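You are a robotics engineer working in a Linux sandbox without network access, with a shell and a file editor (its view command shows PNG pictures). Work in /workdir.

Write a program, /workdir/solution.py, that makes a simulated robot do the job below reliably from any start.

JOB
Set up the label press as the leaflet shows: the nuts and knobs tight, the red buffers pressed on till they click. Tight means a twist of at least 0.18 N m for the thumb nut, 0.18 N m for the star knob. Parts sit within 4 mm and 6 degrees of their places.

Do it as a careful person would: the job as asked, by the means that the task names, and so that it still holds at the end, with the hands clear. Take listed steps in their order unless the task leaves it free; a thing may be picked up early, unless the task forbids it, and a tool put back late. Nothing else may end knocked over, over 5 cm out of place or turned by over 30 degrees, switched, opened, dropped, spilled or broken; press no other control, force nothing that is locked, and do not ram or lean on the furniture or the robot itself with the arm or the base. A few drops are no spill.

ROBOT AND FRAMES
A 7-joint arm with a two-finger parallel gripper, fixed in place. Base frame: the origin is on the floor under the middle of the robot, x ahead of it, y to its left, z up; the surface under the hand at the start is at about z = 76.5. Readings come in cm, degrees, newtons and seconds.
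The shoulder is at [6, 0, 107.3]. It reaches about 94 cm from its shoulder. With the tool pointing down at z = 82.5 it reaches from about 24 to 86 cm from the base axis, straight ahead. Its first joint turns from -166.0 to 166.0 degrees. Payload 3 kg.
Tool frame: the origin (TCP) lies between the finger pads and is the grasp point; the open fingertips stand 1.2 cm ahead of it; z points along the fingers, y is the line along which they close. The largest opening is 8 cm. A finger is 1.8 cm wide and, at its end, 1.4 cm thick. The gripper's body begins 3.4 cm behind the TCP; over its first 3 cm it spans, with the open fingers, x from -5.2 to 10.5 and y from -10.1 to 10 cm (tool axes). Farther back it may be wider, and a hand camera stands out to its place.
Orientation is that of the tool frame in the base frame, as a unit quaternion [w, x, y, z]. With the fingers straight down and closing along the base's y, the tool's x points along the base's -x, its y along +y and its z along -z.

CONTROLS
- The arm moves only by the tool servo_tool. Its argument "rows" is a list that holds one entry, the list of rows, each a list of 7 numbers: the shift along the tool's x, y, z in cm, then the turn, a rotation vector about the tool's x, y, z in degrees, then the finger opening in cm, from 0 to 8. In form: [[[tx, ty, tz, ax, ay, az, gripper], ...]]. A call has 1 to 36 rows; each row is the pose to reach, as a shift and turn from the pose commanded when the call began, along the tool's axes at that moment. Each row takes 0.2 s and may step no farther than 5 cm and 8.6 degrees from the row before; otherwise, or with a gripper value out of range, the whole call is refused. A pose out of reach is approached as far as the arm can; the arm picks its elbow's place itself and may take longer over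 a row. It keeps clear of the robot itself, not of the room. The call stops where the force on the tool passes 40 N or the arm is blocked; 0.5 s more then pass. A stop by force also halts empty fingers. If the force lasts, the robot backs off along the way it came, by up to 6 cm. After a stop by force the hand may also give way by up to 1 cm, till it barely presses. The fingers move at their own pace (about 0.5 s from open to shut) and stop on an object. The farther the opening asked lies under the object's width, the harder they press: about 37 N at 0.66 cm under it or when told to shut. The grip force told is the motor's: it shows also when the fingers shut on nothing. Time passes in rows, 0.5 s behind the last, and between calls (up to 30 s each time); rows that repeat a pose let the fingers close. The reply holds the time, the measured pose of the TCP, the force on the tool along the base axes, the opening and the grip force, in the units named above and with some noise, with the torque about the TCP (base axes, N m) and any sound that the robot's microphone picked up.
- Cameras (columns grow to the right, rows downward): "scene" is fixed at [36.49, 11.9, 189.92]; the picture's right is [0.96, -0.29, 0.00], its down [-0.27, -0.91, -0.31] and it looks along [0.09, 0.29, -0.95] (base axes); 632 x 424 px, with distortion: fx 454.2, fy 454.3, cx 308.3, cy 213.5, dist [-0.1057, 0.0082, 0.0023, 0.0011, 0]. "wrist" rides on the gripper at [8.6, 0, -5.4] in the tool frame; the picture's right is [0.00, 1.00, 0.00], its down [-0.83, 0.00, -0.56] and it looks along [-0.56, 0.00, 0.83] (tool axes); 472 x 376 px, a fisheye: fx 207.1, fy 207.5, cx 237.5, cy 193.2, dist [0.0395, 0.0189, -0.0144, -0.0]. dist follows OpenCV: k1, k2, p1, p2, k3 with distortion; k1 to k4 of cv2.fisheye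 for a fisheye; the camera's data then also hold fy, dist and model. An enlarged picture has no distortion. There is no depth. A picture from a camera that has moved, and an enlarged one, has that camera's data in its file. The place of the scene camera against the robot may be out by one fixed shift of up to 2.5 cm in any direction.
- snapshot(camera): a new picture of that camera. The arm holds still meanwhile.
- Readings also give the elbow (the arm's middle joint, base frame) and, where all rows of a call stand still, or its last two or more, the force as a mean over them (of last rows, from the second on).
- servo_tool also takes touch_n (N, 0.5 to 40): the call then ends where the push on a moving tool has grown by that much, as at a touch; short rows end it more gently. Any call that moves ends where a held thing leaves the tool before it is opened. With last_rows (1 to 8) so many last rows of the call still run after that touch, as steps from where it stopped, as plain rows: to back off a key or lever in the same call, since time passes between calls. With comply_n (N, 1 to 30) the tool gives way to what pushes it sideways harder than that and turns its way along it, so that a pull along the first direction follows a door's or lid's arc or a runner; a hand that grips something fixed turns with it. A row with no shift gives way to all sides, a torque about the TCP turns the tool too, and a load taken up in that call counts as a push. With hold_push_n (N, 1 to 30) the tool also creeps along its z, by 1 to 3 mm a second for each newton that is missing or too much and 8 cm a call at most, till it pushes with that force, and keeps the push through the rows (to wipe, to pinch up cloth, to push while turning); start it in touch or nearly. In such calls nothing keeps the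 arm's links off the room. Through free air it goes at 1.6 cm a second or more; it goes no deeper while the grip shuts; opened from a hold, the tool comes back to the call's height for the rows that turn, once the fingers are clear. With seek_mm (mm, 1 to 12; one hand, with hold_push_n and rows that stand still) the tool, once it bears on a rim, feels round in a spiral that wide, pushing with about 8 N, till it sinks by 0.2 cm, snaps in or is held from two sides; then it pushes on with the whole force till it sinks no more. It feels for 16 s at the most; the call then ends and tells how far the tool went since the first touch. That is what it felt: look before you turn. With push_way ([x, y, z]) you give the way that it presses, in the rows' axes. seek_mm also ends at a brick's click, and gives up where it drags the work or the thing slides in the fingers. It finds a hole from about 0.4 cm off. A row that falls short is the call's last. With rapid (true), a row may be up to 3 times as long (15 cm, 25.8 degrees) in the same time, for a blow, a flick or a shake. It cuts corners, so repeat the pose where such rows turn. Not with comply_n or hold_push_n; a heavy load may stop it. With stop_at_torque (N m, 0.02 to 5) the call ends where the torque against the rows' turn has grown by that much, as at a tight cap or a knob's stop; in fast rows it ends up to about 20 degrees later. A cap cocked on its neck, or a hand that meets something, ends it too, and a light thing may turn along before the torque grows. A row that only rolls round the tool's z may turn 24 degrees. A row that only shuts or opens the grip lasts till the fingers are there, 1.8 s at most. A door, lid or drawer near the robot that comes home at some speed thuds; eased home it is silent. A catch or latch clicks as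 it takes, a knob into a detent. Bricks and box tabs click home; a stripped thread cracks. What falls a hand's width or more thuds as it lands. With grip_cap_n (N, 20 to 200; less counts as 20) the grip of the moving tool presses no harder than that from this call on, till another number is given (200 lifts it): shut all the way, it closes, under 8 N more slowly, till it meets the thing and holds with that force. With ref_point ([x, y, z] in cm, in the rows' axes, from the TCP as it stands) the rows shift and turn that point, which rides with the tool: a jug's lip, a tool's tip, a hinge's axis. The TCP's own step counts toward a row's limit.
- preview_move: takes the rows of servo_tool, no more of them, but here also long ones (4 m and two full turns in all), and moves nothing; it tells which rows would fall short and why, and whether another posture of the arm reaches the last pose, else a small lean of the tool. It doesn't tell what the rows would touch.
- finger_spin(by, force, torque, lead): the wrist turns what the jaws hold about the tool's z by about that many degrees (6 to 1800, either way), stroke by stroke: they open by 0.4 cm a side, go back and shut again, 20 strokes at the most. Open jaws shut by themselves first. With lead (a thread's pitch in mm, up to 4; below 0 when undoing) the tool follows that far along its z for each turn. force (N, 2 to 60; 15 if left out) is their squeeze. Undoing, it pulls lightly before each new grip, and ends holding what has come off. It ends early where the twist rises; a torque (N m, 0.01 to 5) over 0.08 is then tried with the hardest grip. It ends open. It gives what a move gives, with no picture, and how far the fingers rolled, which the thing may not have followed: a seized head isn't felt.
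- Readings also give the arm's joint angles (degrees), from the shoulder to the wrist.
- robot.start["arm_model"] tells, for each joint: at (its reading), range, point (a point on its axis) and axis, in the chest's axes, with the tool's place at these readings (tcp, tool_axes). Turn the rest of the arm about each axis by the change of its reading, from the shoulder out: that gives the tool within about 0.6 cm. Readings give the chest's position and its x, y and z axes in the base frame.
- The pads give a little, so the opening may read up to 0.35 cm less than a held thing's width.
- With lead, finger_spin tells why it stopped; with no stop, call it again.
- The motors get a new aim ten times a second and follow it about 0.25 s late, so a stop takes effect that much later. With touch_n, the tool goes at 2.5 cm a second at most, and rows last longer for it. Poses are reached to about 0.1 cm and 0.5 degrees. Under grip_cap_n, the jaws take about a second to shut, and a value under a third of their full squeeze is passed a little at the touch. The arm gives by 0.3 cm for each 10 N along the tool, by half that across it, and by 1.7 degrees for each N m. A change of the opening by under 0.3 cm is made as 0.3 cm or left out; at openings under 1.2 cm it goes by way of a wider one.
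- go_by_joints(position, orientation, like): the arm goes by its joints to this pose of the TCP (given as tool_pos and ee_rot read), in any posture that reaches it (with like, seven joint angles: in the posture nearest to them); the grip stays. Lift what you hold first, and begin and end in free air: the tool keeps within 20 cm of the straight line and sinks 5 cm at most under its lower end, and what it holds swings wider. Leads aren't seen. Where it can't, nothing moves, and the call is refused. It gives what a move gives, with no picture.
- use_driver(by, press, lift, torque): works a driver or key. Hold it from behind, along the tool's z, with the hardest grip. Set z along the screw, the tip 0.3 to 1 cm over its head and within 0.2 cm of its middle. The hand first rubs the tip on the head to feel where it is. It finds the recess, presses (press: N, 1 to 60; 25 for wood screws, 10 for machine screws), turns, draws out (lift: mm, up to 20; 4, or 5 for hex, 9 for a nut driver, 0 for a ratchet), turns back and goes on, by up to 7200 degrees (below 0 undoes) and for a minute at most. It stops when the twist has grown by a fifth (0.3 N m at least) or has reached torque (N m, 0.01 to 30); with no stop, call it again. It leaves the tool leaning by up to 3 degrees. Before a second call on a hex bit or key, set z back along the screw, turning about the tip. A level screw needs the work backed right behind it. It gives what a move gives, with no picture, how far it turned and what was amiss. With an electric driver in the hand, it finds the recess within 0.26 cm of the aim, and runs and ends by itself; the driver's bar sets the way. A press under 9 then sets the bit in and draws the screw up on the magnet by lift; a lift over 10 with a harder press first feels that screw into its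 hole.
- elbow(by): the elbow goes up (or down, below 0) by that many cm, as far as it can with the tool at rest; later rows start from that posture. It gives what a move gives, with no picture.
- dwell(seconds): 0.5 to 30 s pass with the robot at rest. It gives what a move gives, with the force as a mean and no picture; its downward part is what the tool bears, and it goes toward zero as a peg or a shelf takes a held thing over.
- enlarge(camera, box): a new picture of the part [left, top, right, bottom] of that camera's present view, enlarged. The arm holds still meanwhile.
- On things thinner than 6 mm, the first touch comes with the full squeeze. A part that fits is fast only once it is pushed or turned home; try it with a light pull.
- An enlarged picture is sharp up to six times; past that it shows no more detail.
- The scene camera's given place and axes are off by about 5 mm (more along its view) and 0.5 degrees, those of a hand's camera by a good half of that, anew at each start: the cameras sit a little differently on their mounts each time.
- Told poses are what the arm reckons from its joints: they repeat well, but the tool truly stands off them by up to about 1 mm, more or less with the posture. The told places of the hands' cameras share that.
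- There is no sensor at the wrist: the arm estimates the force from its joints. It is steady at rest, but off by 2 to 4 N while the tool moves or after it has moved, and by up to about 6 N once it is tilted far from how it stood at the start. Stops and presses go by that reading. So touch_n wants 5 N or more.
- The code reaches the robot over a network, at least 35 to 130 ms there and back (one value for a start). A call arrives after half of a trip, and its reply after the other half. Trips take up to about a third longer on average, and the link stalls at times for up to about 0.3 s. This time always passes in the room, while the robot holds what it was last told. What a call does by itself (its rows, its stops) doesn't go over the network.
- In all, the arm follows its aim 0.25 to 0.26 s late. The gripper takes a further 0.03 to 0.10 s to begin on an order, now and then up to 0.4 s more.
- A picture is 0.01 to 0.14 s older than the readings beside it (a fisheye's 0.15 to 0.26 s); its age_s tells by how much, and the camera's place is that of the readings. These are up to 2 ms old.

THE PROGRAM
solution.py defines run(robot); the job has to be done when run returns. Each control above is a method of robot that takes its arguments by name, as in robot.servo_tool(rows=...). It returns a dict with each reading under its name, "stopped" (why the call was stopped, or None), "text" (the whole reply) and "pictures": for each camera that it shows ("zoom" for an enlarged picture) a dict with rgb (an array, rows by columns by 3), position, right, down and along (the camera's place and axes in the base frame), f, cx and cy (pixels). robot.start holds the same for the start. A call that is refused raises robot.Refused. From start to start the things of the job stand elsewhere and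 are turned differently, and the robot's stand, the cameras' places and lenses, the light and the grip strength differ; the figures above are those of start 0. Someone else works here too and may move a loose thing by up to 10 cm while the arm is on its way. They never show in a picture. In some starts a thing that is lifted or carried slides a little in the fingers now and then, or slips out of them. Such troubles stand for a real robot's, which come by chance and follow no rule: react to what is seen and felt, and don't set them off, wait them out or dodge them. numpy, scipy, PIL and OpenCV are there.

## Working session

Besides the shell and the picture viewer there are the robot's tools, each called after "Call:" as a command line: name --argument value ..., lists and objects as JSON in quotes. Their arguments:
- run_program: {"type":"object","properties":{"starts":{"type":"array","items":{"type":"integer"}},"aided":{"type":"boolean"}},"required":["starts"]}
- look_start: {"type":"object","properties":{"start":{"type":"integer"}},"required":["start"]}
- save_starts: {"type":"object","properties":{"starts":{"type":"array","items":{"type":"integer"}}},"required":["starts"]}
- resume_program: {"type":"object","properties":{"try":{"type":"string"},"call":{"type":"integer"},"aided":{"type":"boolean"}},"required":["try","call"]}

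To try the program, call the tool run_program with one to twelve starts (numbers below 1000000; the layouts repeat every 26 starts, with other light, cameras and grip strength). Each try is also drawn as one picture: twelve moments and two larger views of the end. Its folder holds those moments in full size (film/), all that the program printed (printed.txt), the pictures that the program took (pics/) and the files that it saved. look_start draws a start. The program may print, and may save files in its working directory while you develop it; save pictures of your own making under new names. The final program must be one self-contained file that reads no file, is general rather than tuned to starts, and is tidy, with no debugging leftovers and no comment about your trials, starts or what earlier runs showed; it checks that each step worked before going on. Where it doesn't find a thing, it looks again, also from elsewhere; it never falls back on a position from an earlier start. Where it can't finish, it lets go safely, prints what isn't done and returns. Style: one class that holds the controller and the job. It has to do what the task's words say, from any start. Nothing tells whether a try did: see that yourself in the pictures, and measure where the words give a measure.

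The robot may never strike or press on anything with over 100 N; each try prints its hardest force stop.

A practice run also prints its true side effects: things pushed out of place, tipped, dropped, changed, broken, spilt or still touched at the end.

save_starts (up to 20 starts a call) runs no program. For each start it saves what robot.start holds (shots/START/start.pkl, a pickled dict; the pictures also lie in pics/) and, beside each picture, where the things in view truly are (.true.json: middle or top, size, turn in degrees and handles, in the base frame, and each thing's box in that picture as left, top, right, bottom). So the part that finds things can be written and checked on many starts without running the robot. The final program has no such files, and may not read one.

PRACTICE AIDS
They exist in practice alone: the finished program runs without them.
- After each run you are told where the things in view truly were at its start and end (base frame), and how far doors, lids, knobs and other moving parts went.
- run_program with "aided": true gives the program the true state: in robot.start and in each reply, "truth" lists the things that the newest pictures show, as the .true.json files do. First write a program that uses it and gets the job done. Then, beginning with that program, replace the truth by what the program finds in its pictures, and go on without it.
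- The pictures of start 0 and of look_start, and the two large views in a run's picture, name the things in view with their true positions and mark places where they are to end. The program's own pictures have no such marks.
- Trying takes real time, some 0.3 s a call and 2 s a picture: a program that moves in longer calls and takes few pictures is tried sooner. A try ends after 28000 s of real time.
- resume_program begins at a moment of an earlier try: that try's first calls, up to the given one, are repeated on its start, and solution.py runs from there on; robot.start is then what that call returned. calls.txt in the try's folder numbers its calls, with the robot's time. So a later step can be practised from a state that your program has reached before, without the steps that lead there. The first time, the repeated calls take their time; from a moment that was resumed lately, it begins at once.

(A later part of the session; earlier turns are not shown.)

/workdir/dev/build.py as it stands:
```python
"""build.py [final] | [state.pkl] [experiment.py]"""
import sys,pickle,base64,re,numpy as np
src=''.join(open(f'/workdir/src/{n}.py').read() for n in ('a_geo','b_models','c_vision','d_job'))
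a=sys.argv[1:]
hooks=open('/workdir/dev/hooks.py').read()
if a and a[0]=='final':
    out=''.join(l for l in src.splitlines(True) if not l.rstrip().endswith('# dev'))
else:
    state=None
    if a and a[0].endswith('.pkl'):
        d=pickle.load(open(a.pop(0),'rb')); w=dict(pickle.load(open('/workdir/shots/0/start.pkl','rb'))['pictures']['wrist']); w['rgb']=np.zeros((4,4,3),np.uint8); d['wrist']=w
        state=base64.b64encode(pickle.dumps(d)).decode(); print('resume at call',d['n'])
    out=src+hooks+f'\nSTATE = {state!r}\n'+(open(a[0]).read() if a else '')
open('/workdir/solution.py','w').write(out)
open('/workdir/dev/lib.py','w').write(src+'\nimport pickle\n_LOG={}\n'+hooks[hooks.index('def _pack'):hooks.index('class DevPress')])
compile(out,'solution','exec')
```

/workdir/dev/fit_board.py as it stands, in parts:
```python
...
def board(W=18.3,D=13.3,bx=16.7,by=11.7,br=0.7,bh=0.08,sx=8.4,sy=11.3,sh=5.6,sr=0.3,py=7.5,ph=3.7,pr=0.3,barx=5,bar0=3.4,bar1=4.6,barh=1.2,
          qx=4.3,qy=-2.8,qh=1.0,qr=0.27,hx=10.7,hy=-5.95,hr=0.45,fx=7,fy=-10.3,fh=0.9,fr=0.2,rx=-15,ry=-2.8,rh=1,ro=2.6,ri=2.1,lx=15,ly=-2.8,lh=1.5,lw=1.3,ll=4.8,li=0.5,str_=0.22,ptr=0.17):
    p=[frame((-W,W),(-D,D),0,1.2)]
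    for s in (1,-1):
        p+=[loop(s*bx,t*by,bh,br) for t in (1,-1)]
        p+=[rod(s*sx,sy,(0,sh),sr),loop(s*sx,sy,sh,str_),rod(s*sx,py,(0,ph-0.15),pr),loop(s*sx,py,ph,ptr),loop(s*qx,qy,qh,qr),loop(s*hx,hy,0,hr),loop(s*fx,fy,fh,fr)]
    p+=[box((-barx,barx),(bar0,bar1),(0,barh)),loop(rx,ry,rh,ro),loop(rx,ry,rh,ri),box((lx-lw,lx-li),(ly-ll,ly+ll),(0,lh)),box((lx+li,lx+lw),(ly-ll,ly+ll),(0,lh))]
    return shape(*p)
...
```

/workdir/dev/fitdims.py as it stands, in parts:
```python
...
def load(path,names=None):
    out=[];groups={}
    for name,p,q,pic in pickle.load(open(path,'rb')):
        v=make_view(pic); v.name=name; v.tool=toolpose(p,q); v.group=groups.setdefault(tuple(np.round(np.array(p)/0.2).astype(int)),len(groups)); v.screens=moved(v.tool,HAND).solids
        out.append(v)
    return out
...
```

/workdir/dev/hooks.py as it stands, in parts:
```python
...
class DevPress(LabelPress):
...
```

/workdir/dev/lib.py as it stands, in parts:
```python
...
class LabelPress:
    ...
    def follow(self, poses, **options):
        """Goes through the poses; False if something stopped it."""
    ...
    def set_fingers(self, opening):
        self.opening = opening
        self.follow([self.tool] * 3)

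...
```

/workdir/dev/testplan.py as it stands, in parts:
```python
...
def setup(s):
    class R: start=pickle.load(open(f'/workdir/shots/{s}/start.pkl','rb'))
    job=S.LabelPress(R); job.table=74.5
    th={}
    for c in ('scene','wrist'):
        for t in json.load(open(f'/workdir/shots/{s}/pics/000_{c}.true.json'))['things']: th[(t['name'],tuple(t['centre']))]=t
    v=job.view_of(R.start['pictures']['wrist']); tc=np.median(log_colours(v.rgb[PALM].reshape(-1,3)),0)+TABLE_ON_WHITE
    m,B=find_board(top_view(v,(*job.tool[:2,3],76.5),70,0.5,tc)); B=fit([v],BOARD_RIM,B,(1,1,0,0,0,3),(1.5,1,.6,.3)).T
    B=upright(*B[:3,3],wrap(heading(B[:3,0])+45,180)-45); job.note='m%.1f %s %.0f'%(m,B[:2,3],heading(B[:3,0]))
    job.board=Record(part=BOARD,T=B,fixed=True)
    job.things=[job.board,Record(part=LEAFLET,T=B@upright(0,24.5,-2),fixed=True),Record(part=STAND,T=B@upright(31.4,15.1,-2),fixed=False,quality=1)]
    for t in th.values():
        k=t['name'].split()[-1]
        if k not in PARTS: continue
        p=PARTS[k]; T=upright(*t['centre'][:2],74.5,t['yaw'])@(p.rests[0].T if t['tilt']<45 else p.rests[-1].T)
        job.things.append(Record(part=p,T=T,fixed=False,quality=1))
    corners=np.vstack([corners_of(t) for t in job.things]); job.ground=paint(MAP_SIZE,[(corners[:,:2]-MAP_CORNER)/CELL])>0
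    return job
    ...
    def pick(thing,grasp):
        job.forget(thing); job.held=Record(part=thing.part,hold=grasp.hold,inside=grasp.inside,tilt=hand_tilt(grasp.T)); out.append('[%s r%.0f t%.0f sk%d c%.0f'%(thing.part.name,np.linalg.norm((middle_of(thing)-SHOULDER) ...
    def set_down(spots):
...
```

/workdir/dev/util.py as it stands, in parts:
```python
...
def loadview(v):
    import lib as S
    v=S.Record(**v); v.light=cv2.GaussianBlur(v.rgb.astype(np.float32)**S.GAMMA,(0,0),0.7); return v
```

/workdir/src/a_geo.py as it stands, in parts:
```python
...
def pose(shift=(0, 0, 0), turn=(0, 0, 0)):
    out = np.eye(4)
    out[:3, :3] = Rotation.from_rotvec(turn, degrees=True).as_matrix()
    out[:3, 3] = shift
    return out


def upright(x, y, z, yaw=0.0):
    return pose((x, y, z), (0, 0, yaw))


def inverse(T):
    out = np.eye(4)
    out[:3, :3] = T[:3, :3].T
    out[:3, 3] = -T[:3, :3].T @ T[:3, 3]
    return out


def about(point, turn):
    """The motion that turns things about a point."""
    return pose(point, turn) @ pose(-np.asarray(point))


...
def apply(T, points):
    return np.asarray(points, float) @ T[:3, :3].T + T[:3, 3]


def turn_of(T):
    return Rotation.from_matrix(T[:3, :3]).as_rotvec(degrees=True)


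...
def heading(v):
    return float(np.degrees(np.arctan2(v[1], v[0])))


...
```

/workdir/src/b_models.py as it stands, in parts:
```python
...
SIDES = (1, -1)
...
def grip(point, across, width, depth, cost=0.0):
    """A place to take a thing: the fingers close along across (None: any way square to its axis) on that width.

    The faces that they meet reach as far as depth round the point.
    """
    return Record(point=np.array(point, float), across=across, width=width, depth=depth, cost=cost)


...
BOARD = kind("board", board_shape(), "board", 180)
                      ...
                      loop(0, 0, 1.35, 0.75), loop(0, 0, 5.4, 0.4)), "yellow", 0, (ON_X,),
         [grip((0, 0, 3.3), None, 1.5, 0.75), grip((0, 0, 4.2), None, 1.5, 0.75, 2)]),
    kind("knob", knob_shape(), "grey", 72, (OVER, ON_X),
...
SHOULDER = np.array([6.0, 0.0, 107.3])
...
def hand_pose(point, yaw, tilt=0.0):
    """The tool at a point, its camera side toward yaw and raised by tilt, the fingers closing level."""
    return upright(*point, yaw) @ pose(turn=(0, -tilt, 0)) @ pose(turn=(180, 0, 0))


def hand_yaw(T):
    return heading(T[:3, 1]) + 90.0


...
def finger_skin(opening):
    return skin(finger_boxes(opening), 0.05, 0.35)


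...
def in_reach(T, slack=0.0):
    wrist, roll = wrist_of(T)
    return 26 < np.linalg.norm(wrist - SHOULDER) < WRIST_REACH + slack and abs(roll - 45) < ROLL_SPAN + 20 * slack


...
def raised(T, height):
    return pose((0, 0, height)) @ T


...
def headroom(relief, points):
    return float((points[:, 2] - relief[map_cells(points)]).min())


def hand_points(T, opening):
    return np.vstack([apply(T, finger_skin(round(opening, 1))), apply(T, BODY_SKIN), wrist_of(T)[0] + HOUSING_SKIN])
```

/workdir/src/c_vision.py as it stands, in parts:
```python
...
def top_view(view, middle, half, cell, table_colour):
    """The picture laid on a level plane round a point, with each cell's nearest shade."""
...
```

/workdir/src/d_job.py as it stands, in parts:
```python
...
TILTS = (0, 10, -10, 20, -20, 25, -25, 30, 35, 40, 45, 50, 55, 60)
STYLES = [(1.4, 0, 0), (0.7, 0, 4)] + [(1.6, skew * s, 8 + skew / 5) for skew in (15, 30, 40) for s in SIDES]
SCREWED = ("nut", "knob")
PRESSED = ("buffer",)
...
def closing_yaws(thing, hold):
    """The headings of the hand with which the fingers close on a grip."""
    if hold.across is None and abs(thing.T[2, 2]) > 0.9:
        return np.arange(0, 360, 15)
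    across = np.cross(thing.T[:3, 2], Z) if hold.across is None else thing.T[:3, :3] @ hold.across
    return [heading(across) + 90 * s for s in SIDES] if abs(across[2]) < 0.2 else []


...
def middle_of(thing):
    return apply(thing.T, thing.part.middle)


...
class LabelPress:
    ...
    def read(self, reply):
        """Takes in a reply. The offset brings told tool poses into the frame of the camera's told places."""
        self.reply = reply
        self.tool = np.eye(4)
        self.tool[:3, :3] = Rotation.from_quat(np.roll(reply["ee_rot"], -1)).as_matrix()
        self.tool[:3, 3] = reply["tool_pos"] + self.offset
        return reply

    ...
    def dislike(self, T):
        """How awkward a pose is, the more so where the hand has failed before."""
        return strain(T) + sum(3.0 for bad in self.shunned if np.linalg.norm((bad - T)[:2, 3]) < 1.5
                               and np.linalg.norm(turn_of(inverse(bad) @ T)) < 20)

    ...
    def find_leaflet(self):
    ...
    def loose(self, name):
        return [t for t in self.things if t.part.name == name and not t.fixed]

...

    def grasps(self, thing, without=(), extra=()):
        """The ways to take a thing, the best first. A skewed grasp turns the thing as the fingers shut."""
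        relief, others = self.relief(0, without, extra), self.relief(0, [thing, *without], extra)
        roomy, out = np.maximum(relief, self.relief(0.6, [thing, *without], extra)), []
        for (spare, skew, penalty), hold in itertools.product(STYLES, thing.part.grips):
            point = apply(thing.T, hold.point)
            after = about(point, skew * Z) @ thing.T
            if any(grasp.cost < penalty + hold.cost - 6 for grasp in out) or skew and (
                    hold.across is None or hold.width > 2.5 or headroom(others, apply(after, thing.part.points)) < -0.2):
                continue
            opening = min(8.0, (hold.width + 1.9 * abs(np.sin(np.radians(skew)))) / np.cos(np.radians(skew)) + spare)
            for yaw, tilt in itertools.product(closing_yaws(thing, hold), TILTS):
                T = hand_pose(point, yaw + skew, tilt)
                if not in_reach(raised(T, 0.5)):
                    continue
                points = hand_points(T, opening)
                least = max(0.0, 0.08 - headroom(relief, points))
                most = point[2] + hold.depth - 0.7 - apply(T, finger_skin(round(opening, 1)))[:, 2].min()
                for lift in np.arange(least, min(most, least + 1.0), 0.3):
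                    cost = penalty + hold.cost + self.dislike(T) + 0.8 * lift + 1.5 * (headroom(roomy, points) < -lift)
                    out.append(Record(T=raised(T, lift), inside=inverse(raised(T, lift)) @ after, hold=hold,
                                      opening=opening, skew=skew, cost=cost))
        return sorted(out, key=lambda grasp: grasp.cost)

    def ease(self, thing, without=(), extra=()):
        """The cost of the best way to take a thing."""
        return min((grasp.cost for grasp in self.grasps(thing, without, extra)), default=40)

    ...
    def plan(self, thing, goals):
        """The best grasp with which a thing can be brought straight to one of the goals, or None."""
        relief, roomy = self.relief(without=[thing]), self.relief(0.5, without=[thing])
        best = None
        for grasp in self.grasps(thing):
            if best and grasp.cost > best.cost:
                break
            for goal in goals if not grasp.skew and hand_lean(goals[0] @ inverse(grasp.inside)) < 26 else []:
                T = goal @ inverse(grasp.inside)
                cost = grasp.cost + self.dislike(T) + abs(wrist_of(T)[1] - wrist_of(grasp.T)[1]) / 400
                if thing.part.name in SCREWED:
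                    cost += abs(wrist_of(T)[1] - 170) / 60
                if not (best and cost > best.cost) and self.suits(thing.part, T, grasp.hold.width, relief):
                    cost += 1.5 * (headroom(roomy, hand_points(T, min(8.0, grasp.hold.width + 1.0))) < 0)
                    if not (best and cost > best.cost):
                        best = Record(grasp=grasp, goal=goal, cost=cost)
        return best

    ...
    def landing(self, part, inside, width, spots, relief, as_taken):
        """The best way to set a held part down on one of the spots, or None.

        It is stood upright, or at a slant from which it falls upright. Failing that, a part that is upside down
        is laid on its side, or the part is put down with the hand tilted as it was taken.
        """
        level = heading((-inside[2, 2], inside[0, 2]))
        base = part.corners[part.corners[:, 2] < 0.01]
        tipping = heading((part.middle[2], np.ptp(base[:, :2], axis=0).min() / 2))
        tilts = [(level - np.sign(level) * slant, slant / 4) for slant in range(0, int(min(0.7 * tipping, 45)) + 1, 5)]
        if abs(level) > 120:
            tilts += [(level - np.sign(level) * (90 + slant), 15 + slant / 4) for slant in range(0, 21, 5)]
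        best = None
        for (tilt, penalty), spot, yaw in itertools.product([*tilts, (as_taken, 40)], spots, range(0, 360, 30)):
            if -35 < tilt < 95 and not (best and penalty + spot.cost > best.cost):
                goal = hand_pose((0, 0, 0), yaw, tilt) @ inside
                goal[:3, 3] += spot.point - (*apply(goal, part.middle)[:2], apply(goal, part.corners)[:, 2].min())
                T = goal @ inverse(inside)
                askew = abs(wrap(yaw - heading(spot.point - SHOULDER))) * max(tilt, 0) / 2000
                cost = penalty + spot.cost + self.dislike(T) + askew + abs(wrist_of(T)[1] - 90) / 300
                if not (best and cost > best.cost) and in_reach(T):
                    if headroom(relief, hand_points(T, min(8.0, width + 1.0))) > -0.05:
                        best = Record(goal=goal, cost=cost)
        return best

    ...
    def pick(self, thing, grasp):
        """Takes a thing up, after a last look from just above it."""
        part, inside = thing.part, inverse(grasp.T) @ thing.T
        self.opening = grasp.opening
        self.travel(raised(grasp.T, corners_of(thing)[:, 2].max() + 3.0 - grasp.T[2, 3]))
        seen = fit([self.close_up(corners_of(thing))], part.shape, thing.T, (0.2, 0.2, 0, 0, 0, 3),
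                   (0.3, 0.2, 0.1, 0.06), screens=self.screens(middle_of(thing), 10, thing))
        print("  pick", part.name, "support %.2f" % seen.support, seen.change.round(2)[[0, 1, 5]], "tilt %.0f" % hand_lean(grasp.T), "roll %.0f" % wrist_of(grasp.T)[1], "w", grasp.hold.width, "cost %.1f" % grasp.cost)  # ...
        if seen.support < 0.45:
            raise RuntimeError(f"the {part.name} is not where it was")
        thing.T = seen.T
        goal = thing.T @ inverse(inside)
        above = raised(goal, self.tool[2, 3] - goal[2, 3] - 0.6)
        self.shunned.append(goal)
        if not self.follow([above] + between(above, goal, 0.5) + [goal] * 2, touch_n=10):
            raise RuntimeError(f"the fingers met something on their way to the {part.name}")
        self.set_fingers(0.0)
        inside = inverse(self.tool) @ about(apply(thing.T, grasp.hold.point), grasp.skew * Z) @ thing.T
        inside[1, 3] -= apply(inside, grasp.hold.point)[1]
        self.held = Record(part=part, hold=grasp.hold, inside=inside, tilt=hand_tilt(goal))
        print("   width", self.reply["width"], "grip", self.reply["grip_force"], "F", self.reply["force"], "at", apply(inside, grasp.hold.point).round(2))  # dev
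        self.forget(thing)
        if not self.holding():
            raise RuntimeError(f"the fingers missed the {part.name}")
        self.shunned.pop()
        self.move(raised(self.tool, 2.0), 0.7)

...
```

```bash
cd /workdir; export OMP_NUM_THREADS=1 OPENBLAS_NUM_THREADS=1; python3 - <<'EOF'
p='/workdir/src/d_job.py'; s=open(p).read()
i=s.index("    def grasps("); j=s.index("    def ease(")
s=s[:i]+'''    def grasps(self, thing, without=(), extra=()):
        """The ways to take a thing, the best first. A skewed grasp turns the thing as the fingers shut."""
        relief, others = self.relief(0, without, extra), self.relief(0, [thing, *without], extra)
        roomy, out = np.maximum(relief, self.relief(0.6, [thing, *without], extra)), []
        for (spare, turn, penalty), hold in itertools.product(STYLES, thing.part.grips):
            point, skewed = apply(thing.T, hold.point), any(turn)
            if any(grasp.cost < penalty + hold.cost - 6 for grasp in out) or skewed and (
                    hold.across is None or hold.width > 2.5 or turn[0] and point[2] < self.table + 3):
                continue
            opening = min(8.0, hold.width + spare)
            for yaw, tilt in itertools.product(closing_yaws(thing, hold), TILTS):
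                square, skew = hand_pose(point, yaw, tilt), apply(upright(0, 0, 0, yaw), turn)
                T, after = about(point, skew) @ square, about(point, skew) @ thing.T
                if not in_reach(raised(T, 0.5)) or skewed and headroom(others, apply(after, thing.part.points)) < -0.2:
                    continue
                points = hand_points(T, opening)
                least = max(0.0, 0.08 - headroom(relief, points))
                most = point[2] + hold.depth - 0.7 - apply(square, finger_skin(round(opening, 1)))[:, 2].min()
                for lift in np.arange(least, min(most, least + 1.0), 0.3):
                    cost = penalty + hold.cost + self.dislike(T) + 0.8 * lift + 1.5 * (headroom(roomy, points) < -lift)
                    out.append(Record(T=raised(T, lift), inside=inverse(raised(T, lift)) @ after, hold=hold,
                                      opening=opening, skew=skew, cost=cost))
        return sorted(out, key=lambda grasp: grasp.cost)

'''+s[j:]
s=s.replace('''STYLES = [(1.4, 0, 0), (0.7, 0, 4)] + [(1.6, skew * s, 8 + skew / 5) for skew in (15, 30, 40) for s in SIDES]
''','''# Styles of grasp: how much wider than the thing the fingers open, the hand's skew against it, and a penalty.
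STYLES = [(1.4, (0, 0, 0), 0), (0.7, (0, 0, 0), 4),
          *[(1.6 + skew / 20, (0, 0, skew * s), 8 + skew / 5) for skew in (15, 30) for s in SIDES],
          *[(1.8 + skew / 15, (skew * s, 0, 0), 8 + skew / 4) for skew in (15, 25, 35) for s in SIDES]]
''')
s=s.replace("grasp.skew * Z) @ thing.T","grasp.skew) @ thing.T")
s=s.replace('''            if best and grasp.cost > best.cost:
                break
            for goal in goals if not grasp.skew and hand_lean''','''            if grasp.cost > (best.cost if best else 9):
                break
            for goal in goals if hand_lean''')
open(p,'w').write(s)
p='/workdir/src/b_models.py'; s=open(p).read()
s=s.replace("grip((0, 0, 4.2), None, 1.5, 0.75, 2)]),","grip((0, 0, 4.2), None, 1.5, 0.75, 2), grip((0, 0, 2.7), Z, 5.4, 0.4, 5)]),")
open(p,'w').write(s)
p='dev/testplan.py'; s=open(p).read()
s=s.replace("sk%d c","sk%s c").replace("grasp.skew,grasp.cost","grasp.skew.round()if grasp.skew.any() else'',grasp.cost")
s=s.replace("    job.board=Record(part=BOARD,T=B,fixed=True)\n","""    L=B@upright(0,26,-2)
    if glob.glob(f'/workdir/runs/010_start{s}/log.pkl'):
        B,m,log=pickle.load(open(f'/workdir/runs/010_start{s}/log.pkl','rb')); v=loadview(vars([v for n,v in log if n=='calwide'][0]))
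        f=find_leaflet(top_view(v,apply(B,(0,25,-2)),55,0.3,tc),B); dz=76.5-B[2,3]; B=raised(B,dz); L=raised(f.T,dz); job.note+=' L%.2f%s'%(f.support,(inverse(B)@L)[:2,3])
    job.board=Record(part=BOARD,T=B,fixed=True)
""").replace("T=B@upright(0,24.5,-2)","T=L")
open(p,'w').write(s)
EOF
python3 dev/build.py; (python3 dev/testplan.py 0 3 5 6  > /tmp/a.txt 2>&1; echo done >> /tmp/a.txt) & python3 dev/testplan.py 9 14 15 2 > /tmp/b.txt 2>&1; wait; cat /tmp/a.txt /tmp/b.txt | grep -v shifting
```

```text
0 m0.8 [37.9 45.2] -45 48s [strap r88 t35 sk c7 -> [-26.  -4.] t35 slant0] screen:6.7(t0,h6)
3 m0.8 [35.  41.7] -46 L0.98[ 1.2 26.1] 37s platen:7.2(t0,h5) !!!the buffer can't be taken where it lies r81.9 screen:6.3(t20,h0)
5 m0.8 [48.8 34.2] -45 L1.00[-0. 27.] 46s [block r87 t30 sk c4 -> [31. -4.] t30 slant0] strap:6.0(t20,h0) {drag platen [-2.6 -1.5] t0} screen:6.6(t0,h6) [pot r88 t35 sk c4 -> [30.  5.] t35 slant0]
6 m0.6 [41.1 34.3] -45 L1.00[ 9.9 29.1] 37s {drag block [-1.5 -2.6] t42} block:6.7(t20,h1) nut:6.2(t0,h0) [nut r83 t-10 sk c2 -> [ 32. -10.] t10 slant0] screen:3.0(t0,h0)
done
9 m0.8 [34.7 41.6] -45 L1.00[ 4.  28.3] 32s [peg r67 t-10 sk c7 -> [-21.  -2.] t20 slant90] [peg r57 t50 sk c8 -> [-24.  -3.] t35 slant5] screen:2.7(t0,h0)
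14 m0.9 [41.6 34.7] -45 39s [nut r74 t40 sk c6 -> [-25.  11.] t40 slant0] [nut r56 t-10 sk c1 -> [ 49. -10.] t10 slant0] screen:5.4(t20,h0)
15 m0.5 [37.8 37.5] -45 L0.97[ 0.4 24.9] 28s platen:7.4(t0,h5) screen:2.3(t0,h0) [squeegee r87 t10 sk[ 18. -17.   0.] c18 -> [33.  5.] t10 slant0]
2 m0.8 [41.5 34.4] -45 26s block:5.5(t20,h0) [block r73 t35 sk c6 -> [34. -3.] t35 slant0] screen:6.5(t20,h0)
```

```bash
cd /workdir; export OMP_NUM_THREADS=1 OPENBLAS_NUM_THREADS=1; sed -i 's/range(0, int(min(0.7 \* tipping, 45)) + 1, 5)/range(0, int(np.clip(tipping - 7, 1, 41)), 5)/' src/d_job.py; python3 dev/build.py; cat > dev/t5.py <<'EOF'
import sys; sys.path.insert(0,'/workdir/dev')
from testplan import *
job=setup(3); b=max(job.loose('buffer'),key=lambda t:np.linalg.norm(t.T[:3,3]-SHOULDER)); print(apply(inverse(job.board.T),middle_of(b)), heading(middle_of(b)-SHOULDER)+45)
L=job.things[1]; print(turn_of(inverse(job.board.T)@L.T))
rel=job.relief(0,[t for t in job.things if not t.fixed and t is not b and t.part.grips])
for tilt in TILTS:
    row=''
    for yaw in range(0,360,15):
        T=hand_pose(apply(b.T,(0,0,1.2)),yaw-45,tilt)
        row+='   . ' if not in_reach(raised(T,.5)) else '%5.1f'%headroom(rel,hand_points(T,3.0))
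    print('%4d'%tilt,row)
EOF
python3 dev/t5.py
```

```text
[26.4 30.1 -1.1] 77.83612862657913
[-0.   0.  -0.4]
   0    .    .    .    .    .    .    .    .    .    .    .    .    .    .    .    .    .    .    .    .    .    .    .    . 
  10    .    .    . -21.9-19.4-15.0 -8.8   .    .    .    .    .    .    .    .    .    .    .    .    .    .    .    .    . 
 -10    .    .    .    .    .    .    .    .    .    .    .    .    .    .    . -21.9-19.4-15.0 -8.8 -6.5-10.2   .    .    . 
  20    . -23.3-22.4-21.5-17.1-12.7 -8.7   .    .    .    .    .    .    .    .    .    .    .    .    .    .    .    .    . 
 -20    .    .    .    .    .    .    .    .    .    .    .    .    . -23.3-22.4-21.5-17.1-12.7 -8.7 -6.5 -7.2 -7.2   .    . 
  25    . -23.7-22.5-21.1-17.0-12.3 -8.7   .    .    .    .    .    .    .    .    .    .    .    .    .    .    .    .    . 
 -25    .    .    .    .    .    .    .    .    .    .    .    .    . -23.7-22.5-21.1-17.0-12.3 -8.7 -6.5 -3.5 -4.7   .    . 
  30    . -24.0-22.3-19.5-16.6-12.2 -8.6   .    . -14.9   .    .    .    .    .    .    .    .    .    .    .    .    .    . 
  35    . -24.4-22.5-19.5-16.5-10.3 -8.4   .    . -10.2   .    .    .    .    .    .    .    .    .    .    .    .    .    . 
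  40    . -24.8-22.2-19.1-14.7 -9.9   .    .    .  -7.4   .    .    .    .    .    .    .    .    .    .    .    .    .    . 
  45    . -25.1-22.5-19.2-14.8 -9.9   .    .    .  -4.8   .    .    .    .    .    .    .    .    .    .    .    .    .    . 
  50    . -25.5-22.8-18.7-14.3 -9.4   .    .  -3.9 -1.7   .    .    .    .    .    .    .    .    .    .    .    .    .    . 
  55    . -25.9-23.7-18.7-13.3 -9.5   .    .  -1.5 -1.5   .    .    .    .    .    .    .    .    .    .    .    .    .    . 
  60    . -26.2-24.0-19.1-13.0 -9.3   .  -2.9 -2.0 -2.0   .    .    .    .    .    .    .    .    .    .    .    .    .    . 
```

```bash
cd /workdir; export OMP_NUM_THREADS=1 OPENBLAS_NUM_THREADS=1; python3 - <<'EOF'
p='/workdir/src/d_job.py'; s=open(p).read()
s=s.replace('''            point, skewed = apply(thing.T, hold.point), any(turn)
            if any(grasp.cost < penalty + hold.cost - 6 for grasp in out) or skewed and (
                    hold.across is None or hold.width > 2.5 or turn[0] and point[2] < self.table + 3):
                continue
            opening = min(8.0, hold.width + spare)
''','''            if any(turn) and hold.width > 3 or any(grasp.cost < penalty + hold.cost - 6 for grasp in out):
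                continue
            point, opening = apply(thing.T, hold.point), min(8.0, hold.width + spare)
''')
s=s.replace('''                if not in_reach(raised(T, 0.5)) or skewed and headroom(others, apply(after, thing.part.points)) < -0.2:
                    continue
''','''                if not in_reach(raised(T, 0.5)) or any(turn) and headroom(others, apply(after, thing.part.points)) < -0.3:
                    continue
''')
s=s.replace('''*[(1.8 + skew / 15, (skew * s, 0, 0), 8 + skew / 4) for skew in (15, 25, 35) for s in SIDES]]''','''*[(1.4 + skew / 12, (skew * s, 0, 0), 8 + skew / 4) for skew in (12, 20, 33) for s in SIDES]]''')
open(p,'w').write(s)
EOF
python3 dev/build.py; python3 dev/testplan.py 3 > /tmp/a.txt 2>&1 & python3 dev/testplan.py 15 > /tmp/b.txt 2>&1; wait; cat /tmp/a.txt /tmp/b.txt | grep -v shifting
cat >> dev/t5.py <<'EOF'
best=[]
for side in (-30,-20,-12,12,20,30):
  for tilt in TILTS:
    for yaw in range(0,360,15):
        p=apply(b.T,(0,0,1.2)); T=about(p,apply(upright(0,0,0,yaw-45),(side,0,0)))@hand_pose(p,yaw-45,tilt)
        if in_reach(raised(T,.5)): best.append((round(headroom(rel,hand_points(T,4.0)),2),side,tilt,yaw))
print(sorted(best)[-8:])
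EOF
python3 dev/t5.py | tail -1
```

```text
3 m0.8 [35.  41.7] -46 L0.98[ 1.2 26.1] 44s platen:7.2(t0,h5) [buffer r82 t-25 sk[  6. -10.   0.] c17 -> [27.  8.] t25 slant0] screen:6.3(t20,h0)
15 m0.5 [37.8 37.5] -45 L0.97[ 0.4 24.9] 26s platen:7.4(t0,h5) screen:2.3(t0,h0) [squeegee r87 t-0 sk[ 24. -23.   0.] c20 -> [33.  5.] t0 slant0]
[(-1.96, -20, 25, 180), (-1.88, -12, 50, 135), (-1.61, -12, 50, 150), (-1.49, 12, 50, 135), (-1.46, 20, -25, 0), (-1.46, 20, -25, 345), (-1.08, 12, 45, 135), (-1.05, 12, -25, 345)]
```

```bash
cd /workdir; cat > dev/x2.py <<'EOF'
_tighten = DevPress.tighten
def _probe(job, goal):
    ok = _tighten(job, goal)
    if ok and job.done in (6, 15) and job.board.T[0, 3] < 36:
        job.set_fingers(0.0); out = []
        for k in range(8):
            job.follow([job.tool @ pose(turn=(0, 0, 1.5))] * 3)
            out.append((round(hand_yaw(job.tool), 1), job.reply["torque"][2]))
        print("   PROBE servo", out)
        for t in (0.3, 0.45, 0.6, 0.9, 1.5):
            r = job.read(job.robot.finger_spin(by=90, torque=t, lead=1.0))
            print("   PROBE", t, r["text"].split("chest axes")[1].split("\n")[1:], [l for l in r["text"].split("\n") if "crack" in l or "sound" in l])
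    return ok
DevPress.tighten = _probe
EOF
python3 dev/build.py dev/x2.py
```

```text
(no output)
```

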